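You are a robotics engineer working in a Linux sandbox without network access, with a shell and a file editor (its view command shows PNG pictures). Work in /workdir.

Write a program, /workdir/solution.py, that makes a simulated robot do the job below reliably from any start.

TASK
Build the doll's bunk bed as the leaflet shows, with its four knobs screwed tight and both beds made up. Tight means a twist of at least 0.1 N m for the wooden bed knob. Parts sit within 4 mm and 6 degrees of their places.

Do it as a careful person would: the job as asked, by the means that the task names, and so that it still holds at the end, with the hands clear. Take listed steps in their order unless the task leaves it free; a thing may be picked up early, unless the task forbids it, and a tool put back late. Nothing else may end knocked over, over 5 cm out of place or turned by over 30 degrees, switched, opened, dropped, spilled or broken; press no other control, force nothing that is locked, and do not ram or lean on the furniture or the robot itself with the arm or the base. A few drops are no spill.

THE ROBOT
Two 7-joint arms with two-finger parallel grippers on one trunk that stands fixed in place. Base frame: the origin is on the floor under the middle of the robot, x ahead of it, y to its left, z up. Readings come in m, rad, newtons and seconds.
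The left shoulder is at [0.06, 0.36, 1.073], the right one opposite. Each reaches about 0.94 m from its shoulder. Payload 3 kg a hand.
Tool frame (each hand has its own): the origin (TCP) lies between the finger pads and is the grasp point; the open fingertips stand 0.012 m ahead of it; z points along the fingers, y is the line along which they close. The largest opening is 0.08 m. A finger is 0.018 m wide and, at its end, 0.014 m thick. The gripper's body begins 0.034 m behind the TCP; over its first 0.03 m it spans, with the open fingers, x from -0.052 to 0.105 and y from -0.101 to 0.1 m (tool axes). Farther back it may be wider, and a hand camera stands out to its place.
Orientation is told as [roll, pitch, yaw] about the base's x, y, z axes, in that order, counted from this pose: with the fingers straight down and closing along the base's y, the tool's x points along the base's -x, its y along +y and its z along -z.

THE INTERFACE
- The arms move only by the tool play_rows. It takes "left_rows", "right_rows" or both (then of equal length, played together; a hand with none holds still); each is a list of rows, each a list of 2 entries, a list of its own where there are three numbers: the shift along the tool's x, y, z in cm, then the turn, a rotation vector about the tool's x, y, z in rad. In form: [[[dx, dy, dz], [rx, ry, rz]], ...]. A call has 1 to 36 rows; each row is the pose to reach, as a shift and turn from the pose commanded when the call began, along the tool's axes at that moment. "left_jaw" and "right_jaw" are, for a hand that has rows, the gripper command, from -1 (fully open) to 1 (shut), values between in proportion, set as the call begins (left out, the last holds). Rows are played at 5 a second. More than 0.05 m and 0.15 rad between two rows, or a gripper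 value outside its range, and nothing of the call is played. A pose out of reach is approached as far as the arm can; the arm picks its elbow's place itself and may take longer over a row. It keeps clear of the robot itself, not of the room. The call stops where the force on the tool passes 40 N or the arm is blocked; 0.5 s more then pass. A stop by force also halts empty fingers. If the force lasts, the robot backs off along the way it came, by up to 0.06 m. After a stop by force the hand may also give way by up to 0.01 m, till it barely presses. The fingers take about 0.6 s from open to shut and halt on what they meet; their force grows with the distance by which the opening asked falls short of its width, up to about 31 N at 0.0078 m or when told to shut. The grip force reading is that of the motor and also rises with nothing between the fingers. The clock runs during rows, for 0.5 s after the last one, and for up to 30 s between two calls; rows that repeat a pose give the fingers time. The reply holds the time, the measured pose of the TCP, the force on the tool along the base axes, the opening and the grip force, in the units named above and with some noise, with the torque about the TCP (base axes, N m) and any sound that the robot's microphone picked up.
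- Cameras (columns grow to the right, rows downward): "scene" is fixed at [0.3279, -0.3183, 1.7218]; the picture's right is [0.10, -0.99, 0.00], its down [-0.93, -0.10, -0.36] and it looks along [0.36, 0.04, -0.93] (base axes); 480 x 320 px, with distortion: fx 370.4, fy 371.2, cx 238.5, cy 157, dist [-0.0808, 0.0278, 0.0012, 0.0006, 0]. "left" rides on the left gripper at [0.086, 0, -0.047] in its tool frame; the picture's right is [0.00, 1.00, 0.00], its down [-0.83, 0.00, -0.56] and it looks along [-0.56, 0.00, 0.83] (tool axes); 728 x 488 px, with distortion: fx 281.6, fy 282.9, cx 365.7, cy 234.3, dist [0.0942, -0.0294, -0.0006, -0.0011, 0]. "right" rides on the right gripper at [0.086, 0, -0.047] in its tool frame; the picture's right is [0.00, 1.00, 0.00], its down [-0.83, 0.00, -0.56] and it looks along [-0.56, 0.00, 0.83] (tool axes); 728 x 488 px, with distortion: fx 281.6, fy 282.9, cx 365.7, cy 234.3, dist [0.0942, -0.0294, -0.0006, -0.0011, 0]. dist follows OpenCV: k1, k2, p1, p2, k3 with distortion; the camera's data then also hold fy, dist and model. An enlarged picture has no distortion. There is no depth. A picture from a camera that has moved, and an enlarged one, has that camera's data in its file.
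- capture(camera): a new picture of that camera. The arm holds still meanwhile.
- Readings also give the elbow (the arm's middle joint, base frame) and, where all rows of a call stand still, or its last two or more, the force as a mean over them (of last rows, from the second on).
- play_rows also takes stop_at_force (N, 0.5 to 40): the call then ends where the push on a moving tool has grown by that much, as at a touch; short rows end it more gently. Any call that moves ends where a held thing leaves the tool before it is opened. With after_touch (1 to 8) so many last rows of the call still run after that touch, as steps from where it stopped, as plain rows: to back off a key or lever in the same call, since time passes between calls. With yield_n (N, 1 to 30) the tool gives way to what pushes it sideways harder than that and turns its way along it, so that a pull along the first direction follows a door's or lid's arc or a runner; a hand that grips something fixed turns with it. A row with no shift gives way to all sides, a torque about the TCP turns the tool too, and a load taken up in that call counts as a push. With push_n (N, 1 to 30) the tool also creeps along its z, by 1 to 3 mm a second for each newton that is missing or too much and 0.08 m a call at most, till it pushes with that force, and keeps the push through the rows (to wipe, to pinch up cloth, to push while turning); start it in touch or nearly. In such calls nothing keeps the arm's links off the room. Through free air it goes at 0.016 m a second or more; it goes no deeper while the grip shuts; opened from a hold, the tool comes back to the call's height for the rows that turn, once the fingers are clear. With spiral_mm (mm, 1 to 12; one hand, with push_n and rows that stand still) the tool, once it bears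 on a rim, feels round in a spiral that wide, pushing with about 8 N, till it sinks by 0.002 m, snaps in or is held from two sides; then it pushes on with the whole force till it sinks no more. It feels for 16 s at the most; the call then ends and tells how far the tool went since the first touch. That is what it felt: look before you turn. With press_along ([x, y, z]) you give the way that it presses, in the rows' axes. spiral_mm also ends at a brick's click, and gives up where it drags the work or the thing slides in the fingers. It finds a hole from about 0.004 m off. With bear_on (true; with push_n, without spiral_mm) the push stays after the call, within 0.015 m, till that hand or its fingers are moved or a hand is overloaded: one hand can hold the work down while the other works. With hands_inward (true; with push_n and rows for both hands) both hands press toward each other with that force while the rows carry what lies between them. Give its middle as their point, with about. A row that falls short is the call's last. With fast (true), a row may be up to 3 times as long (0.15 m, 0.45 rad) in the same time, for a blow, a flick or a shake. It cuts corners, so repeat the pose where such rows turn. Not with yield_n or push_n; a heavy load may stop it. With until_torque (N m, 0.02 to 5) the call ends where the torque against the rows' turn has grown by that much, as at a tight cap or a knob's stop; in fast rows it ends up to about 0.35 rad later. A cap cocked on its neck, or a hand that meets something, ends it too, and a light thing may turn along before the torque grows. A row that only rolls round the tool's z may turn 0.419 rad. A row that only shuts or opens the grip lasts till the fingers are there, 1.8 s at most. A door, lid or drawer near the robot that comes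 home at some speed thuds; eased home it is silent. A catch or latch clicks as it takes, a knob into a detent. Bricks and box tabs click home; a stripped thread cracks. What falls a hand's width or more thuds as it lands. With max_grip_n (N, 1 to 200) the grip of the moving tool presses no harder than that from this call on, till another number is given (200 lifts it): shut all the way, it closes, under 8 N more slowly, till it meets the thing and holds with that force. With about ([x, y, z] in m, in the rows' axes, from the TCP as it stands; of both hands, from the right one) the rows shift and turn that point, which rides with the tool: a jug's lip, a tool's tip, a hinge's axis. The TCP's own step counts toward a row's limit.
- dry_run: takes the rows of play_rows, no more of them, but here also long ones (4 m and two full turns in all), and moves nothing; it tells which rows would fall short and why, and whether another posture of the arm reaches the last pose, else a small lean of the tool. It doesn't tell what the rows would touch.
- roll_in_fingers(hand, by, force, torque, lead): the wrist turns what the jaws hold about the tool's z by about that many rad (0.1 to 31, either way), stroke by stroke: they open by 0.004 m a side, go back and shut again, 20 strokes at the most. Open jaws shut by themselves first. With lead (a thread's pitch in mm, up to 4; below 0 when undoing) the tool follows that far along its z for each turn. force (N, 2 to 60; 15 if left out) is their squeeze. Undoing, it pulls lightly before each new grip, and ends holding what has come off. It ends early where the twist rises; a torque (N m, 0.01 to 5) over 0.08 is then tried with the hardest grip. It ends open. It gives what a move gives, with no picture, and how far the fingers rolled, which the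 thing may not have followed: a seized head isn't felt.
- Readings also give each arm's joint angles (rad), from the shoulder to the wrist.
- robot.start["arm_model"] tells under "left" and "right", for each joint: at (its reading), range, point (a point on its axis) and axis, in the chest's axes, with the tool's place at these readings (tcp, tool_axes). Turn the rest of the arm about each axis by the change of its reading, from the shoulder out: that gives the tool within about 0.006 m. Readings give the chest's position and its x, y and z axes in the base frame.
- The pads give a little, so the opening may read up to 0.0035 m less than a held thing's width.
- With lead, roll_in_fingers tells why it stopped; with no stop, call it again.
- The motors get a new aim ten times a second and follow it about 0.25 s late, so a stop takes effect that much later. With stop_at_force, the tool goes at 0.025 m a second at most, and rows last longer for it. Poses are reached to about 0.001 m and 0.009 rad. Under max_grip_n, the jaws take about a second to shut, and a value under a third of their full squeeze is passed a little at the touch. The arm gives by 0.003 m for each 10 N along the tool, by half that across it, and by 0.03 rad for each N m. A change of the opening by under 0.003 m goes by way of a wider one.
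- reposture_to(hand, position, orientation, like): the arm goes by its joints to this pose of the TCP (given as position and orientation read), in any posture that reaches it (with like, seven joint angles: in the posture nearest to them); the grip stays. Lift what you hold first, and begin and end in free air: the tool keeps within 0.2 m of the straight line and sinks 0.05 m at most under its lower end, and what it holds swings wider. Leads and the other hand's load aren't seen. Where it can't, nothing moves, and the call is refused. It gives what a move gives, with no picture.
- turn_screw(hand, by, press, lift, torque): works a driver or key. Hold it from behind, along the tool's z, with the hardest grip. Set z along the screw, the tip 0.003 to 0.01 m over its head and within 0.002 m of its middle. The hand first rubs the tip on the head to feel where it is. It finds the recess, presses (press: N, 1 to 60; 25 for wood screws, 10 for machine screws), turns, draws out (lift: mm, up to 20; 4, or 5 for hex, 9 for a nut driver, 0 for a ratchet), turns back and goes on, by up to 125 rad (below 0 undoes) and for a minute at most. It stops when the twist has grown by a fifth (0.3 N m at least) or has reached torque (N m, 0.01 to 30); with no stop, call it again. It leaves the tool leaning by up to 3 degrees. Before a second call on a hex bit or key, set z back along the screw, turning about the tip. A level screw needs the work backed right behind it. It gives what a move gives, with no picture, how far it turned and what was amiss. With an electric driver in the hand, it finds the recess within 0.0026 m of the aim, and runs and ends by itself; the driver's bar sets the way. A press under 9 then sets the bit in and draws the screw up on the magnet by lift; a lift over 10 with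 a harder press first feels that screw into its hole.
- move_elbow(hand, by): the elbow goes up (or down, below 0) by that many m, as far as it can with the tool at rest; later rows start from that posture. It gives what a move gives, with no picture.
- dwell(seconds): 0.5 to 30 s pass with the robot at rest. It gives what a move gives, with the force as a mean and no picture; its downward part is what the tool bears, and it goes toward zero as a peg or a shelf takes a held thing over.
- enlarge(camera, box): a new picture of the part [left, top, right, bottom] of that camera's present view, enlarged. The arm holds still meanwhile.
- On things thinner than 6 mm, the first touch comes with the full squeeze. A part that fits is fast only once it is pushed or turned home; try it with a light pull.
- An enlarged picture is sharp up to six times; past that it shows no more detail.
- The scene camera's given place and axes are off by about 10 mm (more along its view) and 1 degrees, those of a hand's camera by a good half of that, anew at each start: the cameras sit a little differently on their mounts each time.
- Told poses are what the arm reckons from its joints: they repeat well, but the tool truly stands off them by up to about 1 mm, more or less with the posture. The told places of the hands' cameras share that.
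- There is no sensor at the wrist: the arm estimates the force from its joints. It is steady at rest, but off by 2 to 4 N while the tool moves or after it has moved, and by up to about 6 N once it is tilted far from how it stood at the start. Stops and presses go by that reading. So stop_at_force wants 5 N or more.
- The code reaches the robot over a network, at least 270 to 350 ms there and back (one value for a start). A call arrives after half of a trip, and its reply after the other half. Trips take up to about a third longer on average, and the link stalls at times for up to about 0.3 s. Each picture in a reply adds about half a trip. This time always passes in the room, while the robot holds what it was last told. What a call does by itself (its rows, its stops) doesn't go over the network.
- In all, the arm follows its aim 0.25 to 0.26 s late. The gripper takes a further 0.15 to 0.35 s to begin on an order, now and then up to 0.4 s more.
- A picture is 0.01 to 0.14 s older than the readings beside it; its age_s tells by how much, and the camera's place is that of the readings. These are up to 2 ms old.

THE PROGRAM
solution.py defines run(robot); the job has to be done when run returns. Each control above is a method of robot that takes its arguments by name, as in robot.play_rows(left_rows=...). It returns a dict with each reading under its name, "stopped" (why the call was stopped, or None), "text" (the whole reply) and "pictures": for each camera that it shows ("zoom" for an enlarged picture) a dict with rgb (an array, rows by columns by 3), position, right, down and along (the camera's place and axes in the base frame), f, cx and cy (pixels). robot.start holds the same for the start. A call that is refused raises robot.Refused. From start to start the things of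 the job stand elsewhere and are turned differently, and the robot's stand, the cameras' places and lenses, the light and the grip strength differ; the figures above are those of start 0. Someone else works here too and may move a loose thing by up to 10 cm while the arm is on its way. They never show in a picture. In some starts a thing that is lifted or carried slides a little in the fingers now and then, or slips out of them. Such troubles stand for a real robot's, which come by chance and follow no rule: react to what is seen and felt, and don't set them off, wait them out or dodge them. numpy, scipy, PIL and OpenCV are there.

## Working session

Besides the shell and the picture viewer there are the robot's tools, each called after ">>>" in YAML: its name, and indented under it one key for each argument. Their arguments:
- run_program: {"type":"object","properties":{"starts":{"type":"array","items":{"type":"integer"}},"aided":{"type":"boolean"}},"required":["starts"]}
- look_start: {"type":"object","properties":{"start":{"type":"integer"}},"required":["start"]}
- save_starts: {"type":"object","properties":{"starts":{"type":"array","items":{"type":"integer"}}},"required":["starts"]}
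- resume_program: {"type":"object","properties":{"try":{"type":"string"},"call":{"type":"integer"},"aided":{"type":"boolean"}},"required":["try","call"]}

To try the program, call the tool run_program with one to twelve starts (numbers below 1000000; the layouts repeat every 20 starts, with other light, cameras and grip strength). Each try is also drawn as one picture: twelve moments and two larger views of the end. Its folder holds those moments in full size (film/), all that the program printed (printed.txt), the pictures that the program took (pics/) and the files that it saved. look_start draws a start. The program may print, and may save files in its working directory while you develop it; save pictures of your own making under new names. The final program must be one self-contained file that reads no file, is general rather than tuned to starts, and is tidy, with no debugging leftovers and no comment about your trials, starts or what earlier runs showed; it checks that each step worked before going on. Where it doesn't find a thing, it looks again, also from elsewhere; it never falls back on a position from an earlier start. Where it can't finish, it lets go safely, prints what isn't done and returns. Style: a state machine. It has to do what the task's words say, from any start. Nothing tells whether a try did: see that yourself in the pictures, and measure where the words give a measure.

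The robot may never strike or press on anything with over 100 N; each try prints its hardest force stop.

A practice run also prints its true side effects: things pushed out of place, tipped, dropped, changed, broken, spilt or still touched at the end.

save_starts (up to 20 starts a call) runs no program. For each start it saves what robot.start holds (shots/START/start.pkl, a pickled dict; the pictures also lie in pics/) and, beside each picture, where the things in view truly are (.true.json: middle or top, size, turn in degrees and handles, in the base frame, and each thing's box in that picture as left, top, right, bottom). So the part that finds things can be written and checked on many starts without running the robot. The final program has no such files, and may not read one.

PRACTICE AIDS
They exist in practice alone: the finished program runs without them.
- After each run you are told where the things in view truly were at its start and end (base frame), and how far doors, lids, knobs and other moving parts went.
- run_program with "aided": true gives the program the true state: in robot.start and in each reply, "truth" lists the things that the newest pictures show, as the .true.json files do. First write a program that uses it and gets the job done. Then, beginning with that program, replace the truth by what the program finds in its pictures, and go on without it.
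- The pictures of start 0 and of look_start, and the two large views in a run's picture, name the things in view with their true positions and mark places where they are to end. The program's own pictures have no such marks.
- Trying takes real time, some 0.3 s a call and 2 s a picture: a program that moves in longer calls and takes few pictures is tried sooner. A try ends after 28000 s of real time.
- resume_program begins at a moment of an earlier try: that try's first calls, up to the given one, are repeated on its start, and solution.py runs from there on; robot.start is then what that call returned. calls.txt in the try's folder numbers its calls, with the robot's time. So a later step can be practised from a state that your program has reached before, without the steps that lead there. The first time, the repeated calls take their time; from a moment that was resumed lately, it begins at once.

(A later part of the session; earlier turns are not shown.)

```bash
cd /workdir; ls; ls src dev runs; cat build.sh; cat src/a_models.py
```

```text
build.sh
dev
log.txt
mont.py
pics
runs
shots
solution.py
src
start0
tab.py
dev:
base.py
c0.npy
cal.pkl
e1.py
e10.py
e2.py
e3.py
e4.py
e5.py
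e6.py
e7.py
e8.py
e9.py
g1.py
g2.py
g3.py
geo.py
p1.py
t.py
v1.py
v2.py
v3.py
v4.py
v5.py
v6.py
v7.py
v8.py

runs:
002_start1
003_start0
004_start0
005_start0
006_start0
007_start0
008_start0
009_start0
010_start0
011_start0
012_start1
012_start16
012_start17
012_start2
012_start3
012_start4
013_start0

src:
a_models.py
b_vision.py
c_arms.py
d_job.py
z_dev.py
#!/bin/bash
# ./build.sh final | ./build.sh dev 'extra python'
cd /workdir
cat src/[a-y]_*.py > solution.py
if [ "$1" = dev ]; then cat src/z_dev.py >> solution.py; echo "$2" >> solution.py; fi
python -c "import solution"
"""Builds the doll's bunk bed with a two-armed robot.

Lengths are in mm and poses are 4 x 4 matrices in the robot's base frame, unless said otherwise.
The bed's own x runs from the head end to the foot end, its y from the front to the back.
"""
import itertools
from dataclasses import dataclass, field

import cv2
import numpy as np
from scipy.optimize import least_squares
from scipy.spatial import ConvexHull
from scipy.spatial.transform import Rotation


# ---------------------------------------------------------------- poses

def shift(x=0.0, y=0.0, z=0.0):
    pose = np.eye(4)
    pose[:3, 3] = x, y, z
    return pose


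def turn(x=0.0, y=0.0, z=0.0):
    """The pose that turns by a rotation vector given in degrees."""
    pose = np.eye(4)
    pose[:3, :3] = Rotation.from_rotvec([x, y, z], degrees=True).as_matrix()
    return pose


def nudge(step):
    """The pose for a shift and a rotation vector in degrees, six numbers in all."""
    return shift(*step[:3]) @ turn(*step[3:])


def inverse(pose):
    return np.linalg.inv(pose)


def place(pose, points):
    return np.asarray(points, float) @ pose[:3, :3].T + pose[:3, 3]


def unit(vectors):
    return vectors / np.maximum(np.linalg.norm(vectors, axis=-1, keepdims=True), 1e-9)


def rotation_vector(pose):
    return Rotation.from_matrix(pose[:3, :3]).as_rotvec(degrees=True)


def difference(a, b):
    """The distance and the angle between two poses."""
    step = inverse(a) @ b
    return np.linalg.norm(step[:3, 3]), np.linalg.norm(rotation_vector(step))


def heading(vector):
    return np.degrees(np.arctan2(vector[1], vector[0]))


def raised(pose, height):
    return shift(z=height) @ pose


def lean(pose):
    """How far a pose's z axis is from the vertical, in degrees."""
    return np.degrees(np.arccos(min(abs(pose[2, 2]), 1.0)))


# ---------------------------------------------------------------- shapes of the parts

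GREEN, WHITE, WOOD, HOLE, METAL, CLOTH, BLUE, PURPLE, ROBOT, UNKNOWN = range(10)


class Shape:
    """A convex piece of one colour."""

    def __init__(self, colour, corners):
        hull = ConvexHull(corners)
        self.colour = colour
        self.corners = hull.points[hull.vertices]
        self.planes = np.unique(hull.equations.round(4), axis=0)
        self.triangles = hull.points[hull.simplices]

    def surface(self, spacing):
        points = []
        for a, b, c in self.triangles:
            a, b, c = min(((a, b, c), (b, c, a), (c, a, b)), key=lambda t: np.linalg.norm(t[1] - t[2]))
            s, t = (np.linspace(0, 1, int(np.linalg.norm(e) / spacing) + 2) for e in (b - a, c - b))
            points.append((a + s[:, None, None] * (b - a + t[None, :, None] * (c - b))).reshape(-1, 3))
        return np.vstack(points)


def box(colour, x, y, z):
    return Shape(colour, list(itertools.product(x, y, z)))


def block(colour, x, y, length, width, z):
    return box(colour, (x - length / 2, x + length / 2), (y - width / 2, y + width / 2), z)


def hole(x, y, width, z):
    return block(HOLE, x, y, width, width, (z - 0.5, z + 0.05))


def turned(colour, profile, x=0.0, y=0.0):
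    angles = np.linspace(0, 2 * np.pi, 16, endpoint=False)
    return Shape(colour, [(x + r * np.cos(a), y + r * np.sin(a), z) for r, z in profile for a in angles])


def cushion(colour, size, radius):
    core = np.array(size) / 2 - radius
    bulges = unit(np.array([d for d in itertools.product((0, 1), repeat=3) if any(d)], float))
    signs = np.array(list(itertools.product((-1, 1), repeat=3)))
    return Shape(colour, (signs[:, None] * (core + radius * bulges)).reshape(-1, 3) + (0, 0, size[2] / 2))


class Model:
    """A rigid set of shapes; its origin is in the middle of its foot."""

    def __init__(self, shapes, twins=()):
        self.shapes = shapes
        self.twins = [np.eye(4), *twins]
        self.colours = np.array([s.colour for s in shapes])
        self.planes = np.vstack([s.planes for s in shapes])
        self.first_plane = np.cumsum([0] + [len(s.planes) for s in shapes[:-1]])
        self.corners = np.vstack([s.corners for s in shapes])
        self.middle = (self.corners.min(0) + self.corners.max(0)) / 2
        self.radius = np.linalg.norm(self.corners - self.middle, axis=1).max()
        self._points = None

    @property
    def points(self):
        """Points spread over the surface, for clearance checks."""
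        if self._points is None:
            points = np.vstack([s.surface(3.0) for s in self.shapes])
            self._points = points[np.unique(np.round(points / 2.5), axis=0, return_index=True)[1]]
        return self._points

    def cast(self, origins, rays):
        """For each ray the distance to the first shape that it meets (inf for none) and that shape's number."""
        slope = rays @ self.planes[:, :3].T
        slope[np.abs(slope) < 1e-9] = 1e-9
        reach = -(origins @ self.planes[:, :3].T + self.planes[:, 3]) / slope
        enter = np.maximum.reduceat(np.where(slope < 0, reach, -np.inf), self.first_plane, axis=1)
        leave = np.minimum.reduceat(np.where(slope > 0, reach, np.inf), self.first_plane, axis=1)
        distance = np.where((enter < leave) & (enter > 0), enter, np.inf)
        return distance.min(1), distance.argmin(1)


CORNERS = [(89, 38), (-89, 38), (89, -38), (-89, -38)]
HALF_TURN = [turn(z=180)]
QUARTER_TURNS = [turn(z=a) for a in (90, 180, 270)]


def frame_shapes(height, rail_z, socket):
    rails = (rail_z, rail_z + 16)
    shapes = [block(WHITE, x, y, 16, 16, (0, height)) for x, y in CORNERS]
    shapes += [hole(x, y, socket, height) for x, y in CORNERS]
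    shapes += [block(WHITE, 0, y, 162, 10, rails) for y in (-35, 35)]
    shapes += [block(WHITE, x, 0, 10, 60, rails) for x in (-86, 86)]
    shapes += [block(HOLE, 20.7 * i, 0, 4.2, 60, (rail_z + 4.7, rail_z + 5.05)) for i in range(-3, 4)]
    return shapes + [block(WOOD, 0, 0, 162, 60, (rail_z, rail_z + 5))]


def ladder_shapes():
    shapes = [block(WHITE, 0, -5, 24, 5, (top - 5, top)) for top in range(27, 128, 25)]
    for x in (-15, 15):
        shapes += [block(WHITE, x, -5, 6, 6, (0, 131)), block(WHITE, x, 0, 6, 16, (131, 137)),
                   turned(WOOD, [(2, 123), (2, 131)], x, 5)]
    return shapes


def guard_rail_shapes():
    shapes = [block(WHITE, 0, 0, 86, 7, (26, 37))]
    for x in (-35, 35):
        shapes += [block(WHITE, x, 0, 8, 7, (10, 26)), turned(WOOD, [(2, 0), (2, 10)], x)]
    return shapes


class Thing:
    """A model at a pose."""

    def __init__(self, model, pose, kind=None):
        self.model, self.pose, self.kind = model, pose, kind
        self.holder = None

    @property
    def corners(self):
        return place(self.pose, self.model.corners)


def merged(things, origin):
    """One model of several things, as they stand relative to a pose."""
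    return Model([Shape(shape.colour, place(inverse(origin) @ thing.pose, shape.corners))
                  for thing in things for shape in thing.model.shapes])


@dataclass(eq=False)
class Kind:
    """A kind of part, and how it is handled."""
    name: str
    model: Model
    grips: list                     # (point, closing axis, width), the best first
    slack: tuple = (20, 12)         # by how much the fingers stand wider than that: to take it, to let it go
    squeeze: float = 200            # N
    holder: Model = None            # the fixed block that it stands in at first ...
    in_holder: float = 0            # ... and how high
    lookalike: np.ndarray = None    # a half turn that only details tell apart
    other_rests: list = field(default_factory=list)


X, Y, Z = np.eye(3)
PILLOW_GRIPS = [((0, 0, 15), Y, 44), ((0, 0, 15), X, 28)]

BOARD = Kind("board", Model([block(GREEN, 0, 0, 760, 320, (-9, 0))]), [])
BOARD_HALF = BOARD.model.corners.max(0)[:2]
LOWER_FRAME = Kind("lower frame", Model(frame_shapes(40, 16, 8.6), HALF_TURN), [])
UPPER_FRAME = Kind("upper frame", Model(frame_shapes(16, 0, 8) + [hole(x, -35, 5, 16) for x in (-59, 11, 38, 68)]),
                   [((x, y, 17.5), Y, 10) for y in (-35, 35) for x in (0, -12, 12, -24, 24)],
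                   slack=(16, 14), lookalike=turn(z=180))
MATTRESS = Kind("mattress", Model([cushion(CLOTH, (158, 56, 22), 3.5)], HALF_TURN),
                [((x, 0, 18), Y, 56) for x in (0, -20, 20)], slack=(22, 12), squeeze=10)
BLUE_PILLOW = Kind("blue pillow", Model([cushion(BLUE, (28, 44, 16), 5)], HALF_TURN), PILLOW_GRIPS, squeeze=6)
PURPLE_PILLOW = Kind("purple pillow", Model([cushion(PURPLE, (28, 44, 16), 5)], HALF_TURN), PILLOW_GRIPS, squeeze=6)
POST = Kind("post", Model([block(WOOD, 0, 0, 8, 8, (0, 15)), block(WHITE, 0, 0, 14, 14, (15, 90)),
                           turned(METAL, [(3, 90), (3, 112), (1.5, 114)])], QUARTER_TURNS),
            [((0, 0, z), axis, 14) for z in (85, 70, 55) for axis in (X, Y)],
            holder=Model([block(WOOD, 0, 0, 24, 24, (0, 17))]), in_holder=2)
KNOB = Kind("knob", Model([turned(WOOD, [(11, 0), (11, 13), (10, 16), (7.5, 18.5), (3.5, 20)])],
                          [turn(z=a) for a in range(20, 360, 20)]),
            [((0, 0, 14), turn(z=a)[:3, 0], 22) for a in range(0, 180, 30)], slack=(18, 10))
LADDER = Kind("ladder", Model(ladder_shapes()), [((x, -9, 139), X, 6) for x in (-15, 15)], slack=(9, 8),
              holder=Model([block(WOOD, 0, -5, 48, 17, (0, 27))]), lookalike=shift(y=-10) @ turn(z=180))
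GUARD_RAIL = Kind("guard rail", Model(guard_rail_shapes(), HALF_TURN), [((0, 0, 37), Y, 7)], slack=(16, 9),
                  holder=Model([block(WOOD, 0, 0, 90, 16, (0, 12))]), in_holder=2)


@dataclass(eq=False)
class Step:
    """One step of the leaflet: a part goes to a place on a frame, and slides into it by depth."""
    kind: Kind
    base: Kind
    place: np.ndarray
    depth: float = 0
    pegged: bool = False


LEAFLET = [
    Step(MATTRESS, LOWER_FRAME, shift(0, 0, 21), 11),
    Step(BLUE_PILLOW, LOWER_FRAME, shift(-58, 0, 43)),
    *[Step(POST, LOWER_FRAME, shift(x, y, 25), 15, True) for x, y in CORNERS],
    Step(UPPER_FRAME, LOWER_FRAME, shift(0, 0, 115), 24, True),
    *[Step(KNOB, UPPER_FRAME, shift(x, y, 23), 1) for x, y in sorted(CORNERS)],
    Step(MATTRESS, UPPER_FRAME, shift(0, 0, 5), 11),
    Step(PURPLE_PILLOW, UPPER_FRAME, shift(-58, 0, 27)),
    Step(LADDER, UPPER_FRAME, shift(53, -40, -115), 8, True),
    Step(GUARD_RAIL, UPPER_FRAME, shift(-24, -35, 6), 10, True),
]


# ---------------------------------------------------------------- shape of a hand, in its tool frame

def finger_shapes(opening):
    shapes = []
    for side in (-1, 1):
        tip, knuckle, root = ([(x, side * (opening / 2 + y), z) for x in (-half, half) for y in span]
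                              for half, span, z in ((9, (0, 14), 11), (10, (0, 18), -10), (11, (3, 30), -36)))
        shapes += [Shape(ROBOT, tip + knuckle), Shape(ROBOT, knuckle + root)]
    return shapes


PALM = Shape(ROBOT, [(x, y, z) for half, z in ((22, -32), (36, -48), (36, -110))
                     for x in (-half, half) for y in (-104, 104)])
HAND_BODY = Model([PALM, box(ROBOT, (-56, 80), (-22, 22), (-100, -54)), box(ROBOT, (74, 114), (-24, 24), (-80, -36)),
                   turned(ROBOT, [(92, -108), (92, -140), (55, -250)])])
FINGER_POINTS = np.vstack([shape.surface(2.5) for shape in finger_shapes(0)[2:]])
BODY_POINTS = np.vstack([shape.surface(9.0) for shape in HAND_BODY.shapes])


def hand_points(opening):
    finger = FINGER_POINTS + (0, opening / 2, 0)
    return np.vstack([finger, finger * (1, -1, 1), BODY_POINTS])
```

```bash
cd /workdir; cat src/b_vision.py
```

```text
# ---------------------------------------------------------------- colours

# log(red / green) and log(blue / green) of the board, white paint, bare wood and the two pillows
CHROMAS = np.array([(-0.35, -0.24), (0.04, -0.07), (0.22, -0.37), (-0.36, 0.40), (0.19, 0.21)], np.float32)
# how far each of those five speaks for each colour of a shape
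SHOWS_AS = np.zeros((UNKNOWN + 1, 5), np.float32)
SHOWS_AS[[GREEN, WHITE, WOOD, BLUE, PURPLE], range(5)] = 1
SHOWS_AS[METAL] = 0.3, 1, 0.3, 0.3, 0.3
SHOWS_AS[CLOTH] = 0, 1, 0.4, 1, 0.7
SHOWS_AS[[HOLE, ROBOT, UNKNOWN]] = 1


def chroma(rgb):
    return np.log((rgb[..., ::2] + 3) / (rgb[..., 1:2] + 3))


def colour_odds(rgb):
    """For each pixel the likelihood of the five chromas; dark pixels are less certain."""
    spread = 0.09 ** 2 + (3.5 / (rgb.mean(-1, keepdims=True) + 3)) ** 2
    odds = np.exp(-((chroma(rgb)[..., None, :] - CHROMAS) ** 2).sum(-1) / (2 * spread))
    return odds / (odds.sum(-1, keepdims=True) + 0.01)


def white_balance(rgb):
    """The gains that give the board its own colour, or None where too little of it shows."""
    pixels = rgb[::4, ::4].reshape(-1, 3)
    cast = chroma(pixels[pixels[:, 1] > 40]) - CHROMAS[GREEN]
    green = np.linalg.norm(cast, axis=1) < 0.18
    if green.sum() < 0.03 * len(pixels):
        return None
    red, blue = np.exp(-np.median(cast[green], axis=0))
    return np.array([red, 1, blue], np.float32)


# ---------------------------------------------------------------- pictures

class View:
    """A picture without distortion or colour cast, the camera's pose, and what of the robot stands in it."""

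    def __init__(self, picture, correction=np.eye(4), gains=1.0, screens=()):
        rgb = np.ascontiguousarray(picture["rgb"])
        lens = np.array([[picture["f"], 0, picture["cx"]], [0, picture.get("fy", picture["f"]), picture["cy"]],
                         [0, 0, 1]], float)
        self.raw_lens = lens, np.array(picture.get("dist", np.zeros(5)), float)
        if "dist" in picture:
            lens = cv2.getOptimalNewCameraMatrix(*self.raw_lens, rgb.shape[1::-1], 0)[0]
            rgb = cv2.undistort(rgb, *self.raw_lens, None, lens)
        self.focus, self.centre = lens.diagonal()[:2], lens[:2, 2]
        rgb = cv2.GaussianBlur(rgb.astype(np.float32), (0, 0), 0.7)
        own_gains = white_balance(rgb)
        self.gains = gains if own_gains is None else own_gains
        self.rgb = rgb * self.gains
        self.size = np.array(rgb.shape[1::-1])
        self.told = shift(*(1000 * np.array(picture["position"])))
        axes = np.column_stack([picture["right"], picture["down"], picture["along"]])
        self.told[:3, :3] = Rotation.from_matrix(axes).as_matrix()
        self.pose = self.told @ correction
        self.screens = list(screens)
        self._odds = None

    @property
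    def odds(self):
        if self._odds is None:
            self._odds = colour_odds(self.rgb)
        return self._odds

    def project(self, points):
        """The pixels of points, and their depths."""
        local = place(inverse(self.pose), points)
        return local[..., :2] / np.maximum(local[..., 2:], 1e-3) * self.focus + self.centre, local[..., 2]

    def raw_pixels(self, points):
        """The pixels of points in the picture as it came."""
        rays = self.rays(self.project(points)[0].clip(0, self.size)) @ self.pose[:3, :3]
        return cv2.projectPoints(rays, np.zeros(3), np.zeros(3), *self.raw_lens)[0].reshape(-1, 2)

    def rays(self, pixels):
        local = np.column_stack([(pixels - self.centre) / self.focus, np.ones(len(pixels))])
        return unit(local @ self.pose[:3, :3].T)

    def holds(self, pixels, margin=3):
        return ((pixels > margin) & (pixels < self.size - 1 - margin)).all(-1)

    def first_hits(self, pixels, things):
        """What the pixels should show: the distance, the thing's number (-1 for none) and the colour."""
        eye, rays = self.pose[:3, 3], self.rays(pixels)
        distance = np.full(len(rays), np.inf)
        owner, colour = np.full(len(rays), -1), np.full(len(rays), UNKNOWN)
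        for number, thing in enumerate([*things, *self.screens]):
            towards = place(thing.pose, thing.model.middle) - eye
            near = np.flatnonzero(np.linalg.norm(np.cross(rays, towards), axis=1) < thing.model.radius)
            if len(near):
                reach, shape = thing.model.cast(place(inverse(thing.pose), eye), rays[near] @ thing.pose[:3, :3])
                first = reach < distance[near]
                near = near[first]
                distance[near], owner[near], colour[near] = reach[first], number, thing.model.colours[shape[first]]
        return distance, owner, colour

    def free_of(self, things):
        """A mask of the pixels that none of these things, nor the robot, covers."""
        mask = np.ones(self.size[::-1], np.float32)
        for thing in [*things, *self.screens]:
            for shape in thing.model.shapes:
                pixels, depth = self.project(place(thing.pose, shape.corners))
                if depth.min() > 1:
                    cv2.fillConvexPoly(mask, cv2.convexHull(pixels.clip(-2e4, 2e4).astype(np.int32)), 0)
        return mask


def resample(image, pixels):
    return cv2.remap(image, pixels.clip(-9, 9999).astype(np.float32), None, cv2.INTER_LINEAR)


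# ---------------------------------------------------------------- fitting a model to the edges in a picture

def outline(view, scene, things, spacing=5.0):
    """Points on the borders of things that should show as a change of colour.

    Returns the points, their outward normals in the picture, and the colours inside and outside.
    """
    samples = []
    for thing in things:
        for shape in thing.model.shapes:
            corners = place(thing.pose, shape.corners)
            pixels, depth = view.project(corners)
            if depth.min() < 15:
                continue
            start = cv2.convexHull(pixels.astype(np.float32), returnPoints=False).ravel()
            end = np.roll(start, -1)
            lengths = np.linalg.norm(pixels[end] - pixels[start], axis=1)
            along = np.arange(spacing / 2, lengths.sum(), spacing)
            side = np.searchsorted(np.cumsum(lengths), along)
            a, b = start[side], end[side]
            share = 1 - (np.cumsum(lengths)[side] - along) / lengths[side]
            share = share / depth[b] / ((1 - share) / depth[a] + share / depth[b])
            normals = unit(pixels[b] - pixels[a])[:, ::-1] * (1, -1)
            samples.append(np.column_stack([corners[a] + share[:, None] * (corners[b] - corners[a]), normals,
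                                            np.tile((shape.colour, scene.index(thing)), (len(a), 1))]))
    samples = np.vstack(samples) if samples else np.zeros((0, 7))
    samples = samples[view.holds(view.project(samples[:, :3])[0], 5)]
    points, normals, (colour, owner) = samples[:, :3], samples[:, 3:5], samples[:, 5:].T.astype(int)
    pixels = view.project(points)[0]
    _, inner_owner, inner = view.first_hits(pixels - 1.2 * normals, scene)
    _, _, outer = view.first_hits(pixels + 1.2 * normals, scene)
    keep = (inner_owner == owner) & (inner == colour) & (outer != colour) & (outer != ROBOT) & (outer != HOLE)
    return points[keep], normals[keep], inner[keep], outer[keep]


def match_edges(view, points, normals, inner, outer, reach):
    """For each outline point the offset in pixels of the likeliest edge within reach, and the trust in it."""
    pixels, depth = view.project(points)
    spread = np.clip(reach * view.focus[0] / depth, 1.5, 24)[:, None]
    steps = np.arange(-int(2 * spread.max()) - 5, int(2 * spread.max()) + 6)
    line = pixels[:, None] + steps[None, :, None] * normals[:, None]
    sideways = normals[:, None, ::-1] * (1.5, -1.5)
    rgb = sum(resample(view.rgb, line + k * sideways) for k in (-1, 0, 1)) / 3
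    odds = colour_odds(rgb)
    like_inner, like_outer = (np.einsum("nsk,nk->ns", odds, SHOWS_AS[c]) for c in (inner, outer))
    like_outer = np.where((outer == UNKNOWN)[:, None], 1 - 0.6 * like_inner, like_outer)
    light = rgb.mean(-1)

    def at(values, offset):
        return values[:, 4 + offset:len(steps) - 4 + offset]

    def side(values, sign):
        return (at(values, 2 * sign) + at(values, 3 * sign)) / 2

    before, jump, after = (np.linalg.norm(at(rgb, k + 1) - at(rgb, k - 1), axis=-1) for k in (-1, 0, 1))
    agrees = np.where((inner == HOLE)[:, None], side(light, -1) < 0.85 * side(light, 1), side(like_inner, -1))
    trust = agrees * side(like_outer, 1) * jump / (jump + 3 + 0.04 * at(light, 0))
    trust *= (jump >= before) & (jump > after) & at(view.holds(line), 0)
    best = (trust * np.exp(-0.5 * (steps[4:-4] / spread) ** 2)).argmax(1)
    before, jump, after, trust = (v[np.arange(len(best)), best] for v in (before, jump, after, trust))
    offset = steps[4:-4][best] + np.clip((after - before) / (2 * (2 * jump - before - after) + 1e-6), -0.5, 0.5)
    return offset, trust


ON_A_LEVEL = (20, 20, 0, 0, 0, 10)
ANYWHERE = (20, 20, 20, 10, 10, 10)


def fit(views, scene, things, freedom=ON_A_LEVEL, reach=3.0, pivot=None):
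    """Moves things, as one body, onto their edges in the views.

    freedom is how far they may be off, along and about the pivot's axes (mm and degrees; by default the base's
    axes at the first thing). Returns the share of the expected outline that was found, a half if none is in view.
    """
    scene = scene + [thing for thing in things if thing not in scene]
    pivot = shift(*things[0].pose[:3, 3]) if pivot is None else pivot
    held_at = [inverse(pivot) @ thing.pose for thing in things]
    freedom, step, support = np.array(freedom, float), np.zeros(6), 0.5
    for reach in np.geomspace(reach, 0.4, 5):
        moved, rows = pivot @ nudge(step), []
        for view in views:
            points, normals, inner, outer = outline(view, scene, things)
            if len(points) < 5:
                continue
            offset, trust = match_edges(view, points, normals, inner, outer, reach)
            pixels, depth = view.project(points)
            across = np.column_stack([normals, -(normals * (pixels - view.centre) / view.focus).sum(1)])
            pixel_size = depth / view.focus[0] / np.linalg.norm(across, axis=1)
            across = unit(across) @ view.pose[:3, :3].T
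            lever = np.radians(np.cross(points - moved[:3, 3], across))
            rows.append(np.column_stack([across @ pivot[:3, :3], lever @ pivot[:3, :3], offset * pixel_size,
                                         trust, np.hypot(0.5 * pixel_size, 0.2)]))
        if not rows:
            break
        rows = np.vstack(rows)
        slopes, (gap, trust, noise) = rows[:, :6] * freedom, rows[:, 6:].T
        change = np.zeros(6)
        for tolerance in np.geomspace(reach, reach / 4, 4):
            weight = trust / (3 * noise) ** 2 / (1 + ((gap - slopes @ change) / (tolerance + noise)) ** 2) ** 2
            change = np.linalg.solve(slopes.T @ (weight[:, None] * slopes) + np.eye(6),
                                     slopes.T @ (weight * gap) - step / np.maximum(freedom, 1e-9))
        step = step + change * freedom
        support = (np.sum((trust > 0.2) & (np.abs(gap - slopes @ change) < 3 * noise)) + 2) / (len(gap) + 4)
        for thing, local in zip(things, held_at):
            thing.pose = pivot @ nudge(step) @ local
    return support


# ---------------------------------------------------------------- searching for a model

CELL = 2.0
FRINGE = 60


class Plan:
    """The views as seen from above, level by level, over a rectangle about a level pose."""

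    def __init__(self, views, pose, half_size, known=()):
        self.views, self.pose = views, pose
        cells = [int(half / CELL) + FRINGE for half in half_size]
        self.grid = np.stack(np.meshgrid(*(CELL * np.arange(-n, n + 1) for n in cells)), -1)
        self.masks = [view.free_of(known) for view in views]
        self.layers = {}

    def layer(self, height, colour, absent):
        """How well the views agree that this colour is, or that it is not, at each place of a level."""
        key = height, colour
        if key not in self.layers:
            points = place(self.pose, np.dstack([self.grid, np.full(self.grid.shape[:2], height)]))
            likes, seen = [], []
            for view, mask in zip(self.views, self.masks):
                pixels = view.project(points)[0]
                seen.append(resample(mask, pixels))
                likes.append(resample(view.odds @ SHOWS_AS[colour], pixels))
            likes, seen = np.array(likes), np.array(seen)
            present = ((likes * seen).sum(0) + 0.004) / (seen.sum(0) + 0.01)
            self.layers[key] = present, np.maximum((1 - likes) * seen, 0.5 * (1 - seen)).max(0)
        return self.layers[key][absent]


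def template(model, rest):
    """Groups of points that should, and that should not, show a colour where the model rests like this."""
    def from_above(points):
        origins = place(inverse(rest), np.column_stack([points[:, :2], np.full(len(points), 500)]))
        distance, shape = model.cast(origins, np.tile(-rest[2, :3], (len(points), 1)))
        return 500 - distance, np.where(np.isfinite(distance), model.colours[shape], UNKNOWN)

    def few(points, count):
        return points[np.random.default_rng(0).permutation(len(points))[:count]]

    groups = []
    for colour in sorted(set(model.colours) - {HOLE, METAL}):
        inside = [s.surface(4.0) + 1.5 * unit(s.corners.mean(0) - s.surface(4.0)) for s in model.shapes
                  if s.colour == colour]
        inside = few(place(rest, np.vstack(inside)), 4000)
        inside = inside[np.unique(np.round(inside / 4), axis=0, return_index=True)[1]]
        inside = inside[from_above(inside)[1] == colour]
        if len(inside) < 20:
            continue
        groups.append((few(inside, 70), colour, False))
        around = inside + 7 * np.column_stack([unit(np.random.default_rng(1).normal(size=(len(inside), 2))),
                                               np.zeros(len(inside))])
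        beside = [from_above(around + (x, y, 0))[1] != colour for x in (-2, 2) for y in (-2, 2)]
        groups.append((few(around[np.all(beside, axis=0)], 50), colour, True))
    return groups


def search(plan, model, rest=np.eye(4), headings=(0, 360), count=4):
    """The best few poses of a model on the plan, as (score, pose)."""
    groups = template(model, rest)
    extent = max(np.linalg.norm(points[:, :2], axis=1).max() for points, _, _ in groups)
    grid = plan.grid[FRINGE:-FRINGE, FRINGE:-FRINGE]
    rows, columns = grid.shape[:2]
    best, best_heading = np.zeros((rows, columns), np.float32), np.zeros((rows, columns))
    for angle in np.arange(*headings, np.degrees(4.0 / extent)):
        score = np.ones((rows, columns), np.float32)
        for points, colour, absent in groups:
            total = np.zeros((rows, columns), np.float32)
            for x, y, z in place(turn(z=angle), points):
                i, j = FRINGE + round(y / CELL), FRINGE + round(x / CELL)
                total += plan.layer(5 * round(z / 5), colour, absent)[i:i + rows, j:j + columns]
            score *= total / len(points)
        best_heading[score > best] = angle
        best = np.maximum(best, score)
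    found = []
    for _ in range(count):
        i, j = np.unravel_index(best.argmax(), best.shape)
        found.append((float(best[i, j]) ** (2 / len(groups)),
                      plan.pose @ shift(*grid[i, j]) @ turn(z=best_heading[i, j]) @ rest))
        cv2.circle(best, (int(j), int(i)), int(np.clip(extent, 14, 24) / CELL), 0, -1)
    return found


def best_match(views, scene, model, plan, rest=np.eye(4), headings=(0, 360), freedom=ON_A_LEVEL):
    """The pose on the plan at which both colours and edges fit a model best, as (quality, support, pose)."""
    matches = []
    for score, pose in search(plan, model, rest, headings):
        thing = Thing(model, pose)
        support = fit(views, scene, [thing], freedom, reach=4)
        matches.append((score * support, support, thing.pose))
    return max(matches, key=lambda match: match[0])


def search_board(views):
    """The rough pose of the green board, its x along its length and its y away from the robot; and a score."""
    cell = 15.0
    grid = np.stack(np.meshgrid(np.arange(0, 1300, cell), np.arange(-1000, 1000, cell)), -1)
    offsets = np.stack(np.meshgrid(*[np.arange(-35, 36) * cell] * 2), -1)
    kernels = []
    for angle in range(-90, 90, 5):
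        beyond = (np.abs(offsets @ turn(z=angle)[:2, :2]) - BOARD_HALF).max(-1)
        kernels.append((angle, (beyond < 0).astype(np.float32), ((beyond > 15) & (beyond < 100)).astype(np.float32)))
    best = (-np.inf, None)
    for height in range(500, 1000, 15):
        points = np.dstack([grid, np.full(grid.shape[:2], height)])
        green, seen = 0, 0
        for view in views:
            pixels = view.project(points)[0]
            green = green + resample(view.odds[..., GREEN] * (view.rgb[..., 1] > 25), pixels)
            seen = seen + view.holds(pixels).astype(np.float32)
        for angle, inside, around in kernels:
            score = (cv2.filter2D(green - 0.1 * seen, -1, inside, borderType=cv2.BORDER_CONSTANT)
                     - 2 * cv2.filter2D(green, -1, around, borderType=cv2.BORDER_CONSTANT)) / inside.sum()
            i, j = np.unravel_index(score.argmax(), score.shape)
            if score[i, j] > best[0]:
                best = score[i, j], shift(*grid[i, j], height) @ turn(z=angle)
    score, pose = best
    return score, pose if pose[:2, 1] @ pose[:2, 3] > 0 else pose @ turn(z=180)


def calibrate(sightings, frame_pose):
    """The camera's true place on its mount, and the pose of the lower frame that it saw.

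    Each sighting is a view and the pose that the frame seemed to have in it.
    """
    marks = np.array([(x, y, z) for x, y in CORNERS for z in (20, 40)], float)
    seen = [place(inverse(view.pose) @ pose, marks) for view, pose in sightings]

    def unpack(x):
        return nudge(x[:6]), frame_pose @ shift(*x[6:9]) @ turn(z=x[9])

    def misfit(x):
        correction, pose = unpack(x)
        errors = [x[:6] / (8, 8, 8, 0.8, 0.8, 0.8) / 4]
        for (view, _), there in zip(sightings, seen):
            here = place(inverse(view.told @ correction) @ pose, marks)
            errors.append(200 * (unit(here) - unit(there)).ravel())
        return np.concatenate(errors)

    result = least_squares(misfit, np.zeros(10), loss="soft_l1")
    return *unpack(result.x), np.sqrt(np.mean(result.fun[6:] ** 2))
```

```bash
cd /workdir; cat src/c_arms.py
```

```text
# ---------------------------------------------------------------- the arms

DOWN = turn(y=180)
CAMERA_AT, CAMERA_PITCH = np.array([86.0, 0, -47]), 34.2
WRIST_RANGE = 150
REACH = 708
THREAD_PITCH = 1.0


class Trouble(Exception):
    """A step did not work out."""


def tool_pose(position, yaw, pitch=0.0):
    """At yaw 0 the camera is on the -x side of the fingers; a pitch above 0 raises that side."""
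    return shift(*position) @ turn(z=yaw) @ turn(y=pitch) @ DOWN


def looking_at(target, distance, yaw, slope):
    """The tool pose whose camera looks at target from a distance, heading yaw and down by slope."""
    pose = tool_pose((0, 0, 0), yaw, slope - 90 + CAMERA_PITCH)
    camera = place(turn(z=yaw) @ turn(y=slope), (-distance, 0, 0)) + target
    return shift(*(camera - place(pose, CAMERA_AT))) @ pose


class Arm:
    def __init__(self, robot, side, readings):
        self.robot, self.side, self.readings = robot, side, readings
        first_joint = readings["arm_model"][side]["point"][0]
        self.shoulder = 1000 * (np.array(readings["chest position"]) + first_joint @ np.array(readings["chest axes"]))
        self.outward = 1 if side == "left" else -1
        self.correction, self.gains = np.eye(4), 1.0

    @property
    def pose(self):
        pose = shift(*(1000 * np.array(self.readings[self.side + "_position"])))
        pose[:3, :3] = Rotation.from_euler("xyz", self.readings[self.side + "_orientation"]).as_matrix()
        return pose @ DOWN

    @property
    def opening(self):
        return 1000 * self.readings[self.side + "_gripper_width"]

    def call(self, control, **arguments):
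        try:
            reply = getattr(self.robot, control)(**arguments)
        except self.robot.Refused as refusal:
            raise Trouble(f"{control} was refused: {refusal}") from refusal
        if self.side + "_position" in reply:
            self.readings.update(reply)
        return reply

    # -- where the tool can go

    def attitude(self, pose):
        """The tool's lean as a level rotation vector, its yaw, and the wrist's turn from the middle of its range."""
        axis = np.cross(-Z, pose[:3, 2])
        leaning = unit(axis) * np.degrees(np.arctan2(np.linalg.norm(axis), -pose[2, 2]))
        middle = heading(pose[:3, 3] - self.shoulder) - 45 * self.outward
        wrist = (heading(-(turn(*-leaning) @ pose)[:3, 0]) - middle + 180) % 360 - 180
        return leaning, middle + wrist, wrist

    def upright(self, position, wrist):
        """The pose with the fingers straight down and the wrist at a given turn."""
        return tool_pose(position, heading(position - self.shoulder) - 45 * self.outward + wrist)

    def reaches(self, pose):
        flange = place(pose, (0, 0, -207)) - self.shoulder
        along = flange @ pose[:3, 2]
        stretch = np.hypot(np.sqrt(flange @ flange - along ** 2) - 88, along)
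        return 230 < stretch < REACH and abs(self.attitude(pose)[2]) <= WRIST_RANGE + 1

    def path(self, start, goal, stride=40.0):
        """Poses from start to goal that turn the wrist the way it can go."""
        a, b = (np.r_[pose[:3, 3], leaning, yaw] for pose in (start, goal) for leaning, yaw, _ in [self.attitude(pose)])
        swing = np.linalg.norm(b[3:6] - a[3:6]) + abs(b[6] - a[6])
        count = int(max(np.linalg.norm(b[:3] - a[:3]) / stride, swing / 8)) + 1
        return [nudge(c[:6]) @ turn(z=c[6]) @ DOWN for c in np.linspace(a, b, count + 1)[1:]]

    # -- moving

    def play(self, rows, opening=None, **options):
        """Plays rows of shifts (mm) and turns (degrees) in the tool's axes; returns why they stopped, if they did."""
        options[self.side + "_rows"] = [[[v / 10 for v in row[:3]], np.radians(row[3:]).tolist()]
                                        for row in np.array(rows, float).tolist()]
        if opening is not None:
            options[self.side + "_jaw"] = float(np.clip(1 - opening / 40, -1, 1))
        return self.call("play_rows", **options)["stopped"]

    def follow(self, poses, **options):
        while poses:
            rows = []
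            for pose in poses[:36]:
                step = inverse(self.pose) @ pose
                rows.append([*step[:3, 3], *rotation_vector(step)])
                if np.linalg.norm(rows[-1][3:]) > 150:
                    break
            stopped = self.play(rows, **options)
            if stopped:
                return stopped
            poses = poses[len(rows):]
            if poses:
                poses = self.path(self.pose, poses[0]) + poses[1:]
        return None

    def move(self, *waypoints, stride=40.0, **options):
        """Goes through free air."""
        poses, start = [], self.pose
        for goal in waypoints:
            if max(difference(start, goal)) > 1 or goal is waypoints[-1]:
                poses += poses[-1:] + self.path(start, goal, stride)
                start = goal
        stopped = self.follow(poses, **options)
        distance, angle = difference(self.pose, waypoints[-1])
        if stopped or distance > 5 or angle > 4:
            raise Trouble(f"the {self.side} hand did not arrive: {stopped or 'it fell short'}")

    def feel_to(self, goal, force=6.0):
        """Goes slowly, and returns whether it met something."""
        return bool(self.follow(self.path(self.pose, goal, 4.0), stop_at_force=force))

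    def press(self, force, rows=3, **options):
        return self.play(np.zeros((rows, 6)), push_n=force, press_along=(-self.pose[2, :3]).tolist(), **options)

    def set_fingers(self, opening, **options):
        self.play(np.zeros((1, 6)), opening, **options)

    def roll(self, angle, sink=0.0, stride=23.5, wait=0, **options):
        """Rolls about the tool's z (clockwise from above), after some rows' wait for the fingers."""
        shares = np.linspace(0, 1, int(abs(angle) / stride) + 2)[1:]
        return self.play(np.outer(np.r_[np.zeros(wait), shares], (0, 0, sink, 0, 0, angle)), **options)

    # -- looking

    def look(self):
        return self.view(self.call("capture", camera=self.side)["pictures"][self.side])

    def zoom(self, wide, points):
        """An enlarged picture of the part of a wide one where these points lie."""
        pixels = wide.raw_pixels(points).clip(0, wide.size)
        size = np.clip((np.ptp(pixels, axis=0) / wide.size).max() * 1.1, 1 / 5, 0.8) * wide.size
        corner = ((pixels.min(0) + pixels.max(0) - size) / 2).clip(0, wide.size - size)
        box = [int(v) for v in (*corner, *(corner + size))]
        return self.view(self.call("enlarge", camera=self.side, box=box)["pictures"]["zoom"])

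    def view(self, picture):
        view = View(picture, self.correction, self.gains, [Thing(Model(finger_shapes(self.opening)), self.pose)])
        self.gains = view.gains
        return view


class Relief:
    """The heights of things above the board, cell by cell; the leaflet leans behind its far edge."""

    HALF = np.array([700, 500])

    def __init__(self, board, things):
        self.frame = inverse(board.pose)
        behind = np.arange(2 * self.HALF[1]) - self.HALF[1] - BOARD_HALF[1] - 10
        self.heights = np.tile(np.clip(behind * 4.0, -9, 260)[:, None], 2 * self.HALF[0]).astype(np.float32)
        solids = [place(self.frame @ thing.pose, shape.corners) for thing in [board, *things]
                  for shape in thing.model.shapes]
        leaflet = self.heights.copy()
        for corners in sorted(solids, key=lambda c: c[:, 2].max()):
            rim = cv2.convexHull(np.round(corners[:, :2] + self.HALF).astype(np.int32))
            cv2.fillConvexPoly(self.heights, rim, float(corners[:, 2].max()))
        self.wide = np.maximum(cv2.dilate(self.heights - np.maximum(leaflet, 0), np.ones((25, 25))), leaflet)

    def gap(self, pose, points, wide=False):
        """How far points at a pose are above what is under them, or with wide, under and near them."""
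        local = place(self.frame @ pose, points)
        x, y = (np.round(local[:, :2]).astype(int) + self.HALF).clip(0, 2 * self.HALF - 1).T
        return (local[:, 2] - (self.wide if wide else self.heights)[y, x]).min()


@dataclass
class Move:
    """How a part gets from where it is to a goal in one grip."""
    hold: np.ndarray        # the tool's pose in the part's frame
    point: np.ndarray       # the point of the part that lies between the pads
    width: float
    twin: np.ndarray        # the one of its like orientations that it ends in


def plan_move(arm, part, goal, others, board, upright=False):
    """The least awkward grip that the arm can take and can bring to the goal, or None."""
    kind = part.kind
    options = []
    for rank, (point, axis, width) in enumerate(kind.grips):
        closing = part.pose[:3, :3] @ axis
        if abs(closing[2]) > 0.3:
            continue
        for yaw, pitch in itertools.product(heading(closing) + np.array([-90, 90]), range(-66, 67, 6)):
            pick = tool_pose(place(part.pose, point), yaw, pitch)
            if not (arm.reaches(pick) and arm.reaches(raised(pick, 70))):
                continue
            hold = inverse(part.pose) @ pick
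            for twin in kind.model.twins:
                put = goal @ twin @ hold
                if put[2, 2] > -0.38 or abs(put[2, 1]) > 0.3 or upright and lean(put) > 3:
                    continue
                wrists = np.array([arm.attitude(pose)[2] for pose in (pick, put)])
                cost = (pitch ** 2 + lean(put) ** 2) / 300 + 0.2 * rank + (wrists[0] / 130) ** 4
                if upright:
                    cost += abs(wrists[1] - WRIST_RANGE) / 5 + abs(wrists[0] - wrists[1]) / 100
                else:
                    cost += (wrists[1] / 130) ** 4 + difference(part.pose, goal @ twin)[1] / 30
                options.append((cost, Move(hold, np.array(point, float), width, twin)))
    here, there = Relief(board, [*others, part]), Relief(board, [*others, Thing(kind.model, goal)])
    for _, move in sorted(options, key=lambda option: option[0]):
        taking, leaving = (hand_points(move.width + slack) for slack in kind.slack)
        pick, put = part.pose @ move.hold, goal @ move.twin @ move.hold
        if not (arm.reaches(put) and arm.reaches(raised(put, 50))):
            continue
        up_there = (put[:3, :3] @ pick[2, :3])[2]
        for lift in range(0, 12, 1):
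            higher = inverse(part.pose) @ raised(pick, lift)
            x, _, z = place(inverse(higher), move.point)
            if abs(x) > 8 or z > 8 or lift and up_there < 0 and there.gap(put, leaving) < 0.5:
                break
            if here.gap(part.pose @ higher, taking) > 0.5 and there.gap(goal @ move.twin @ higher, leaving) > 0.5:
                move.hold = higher
                return move
    return None
```

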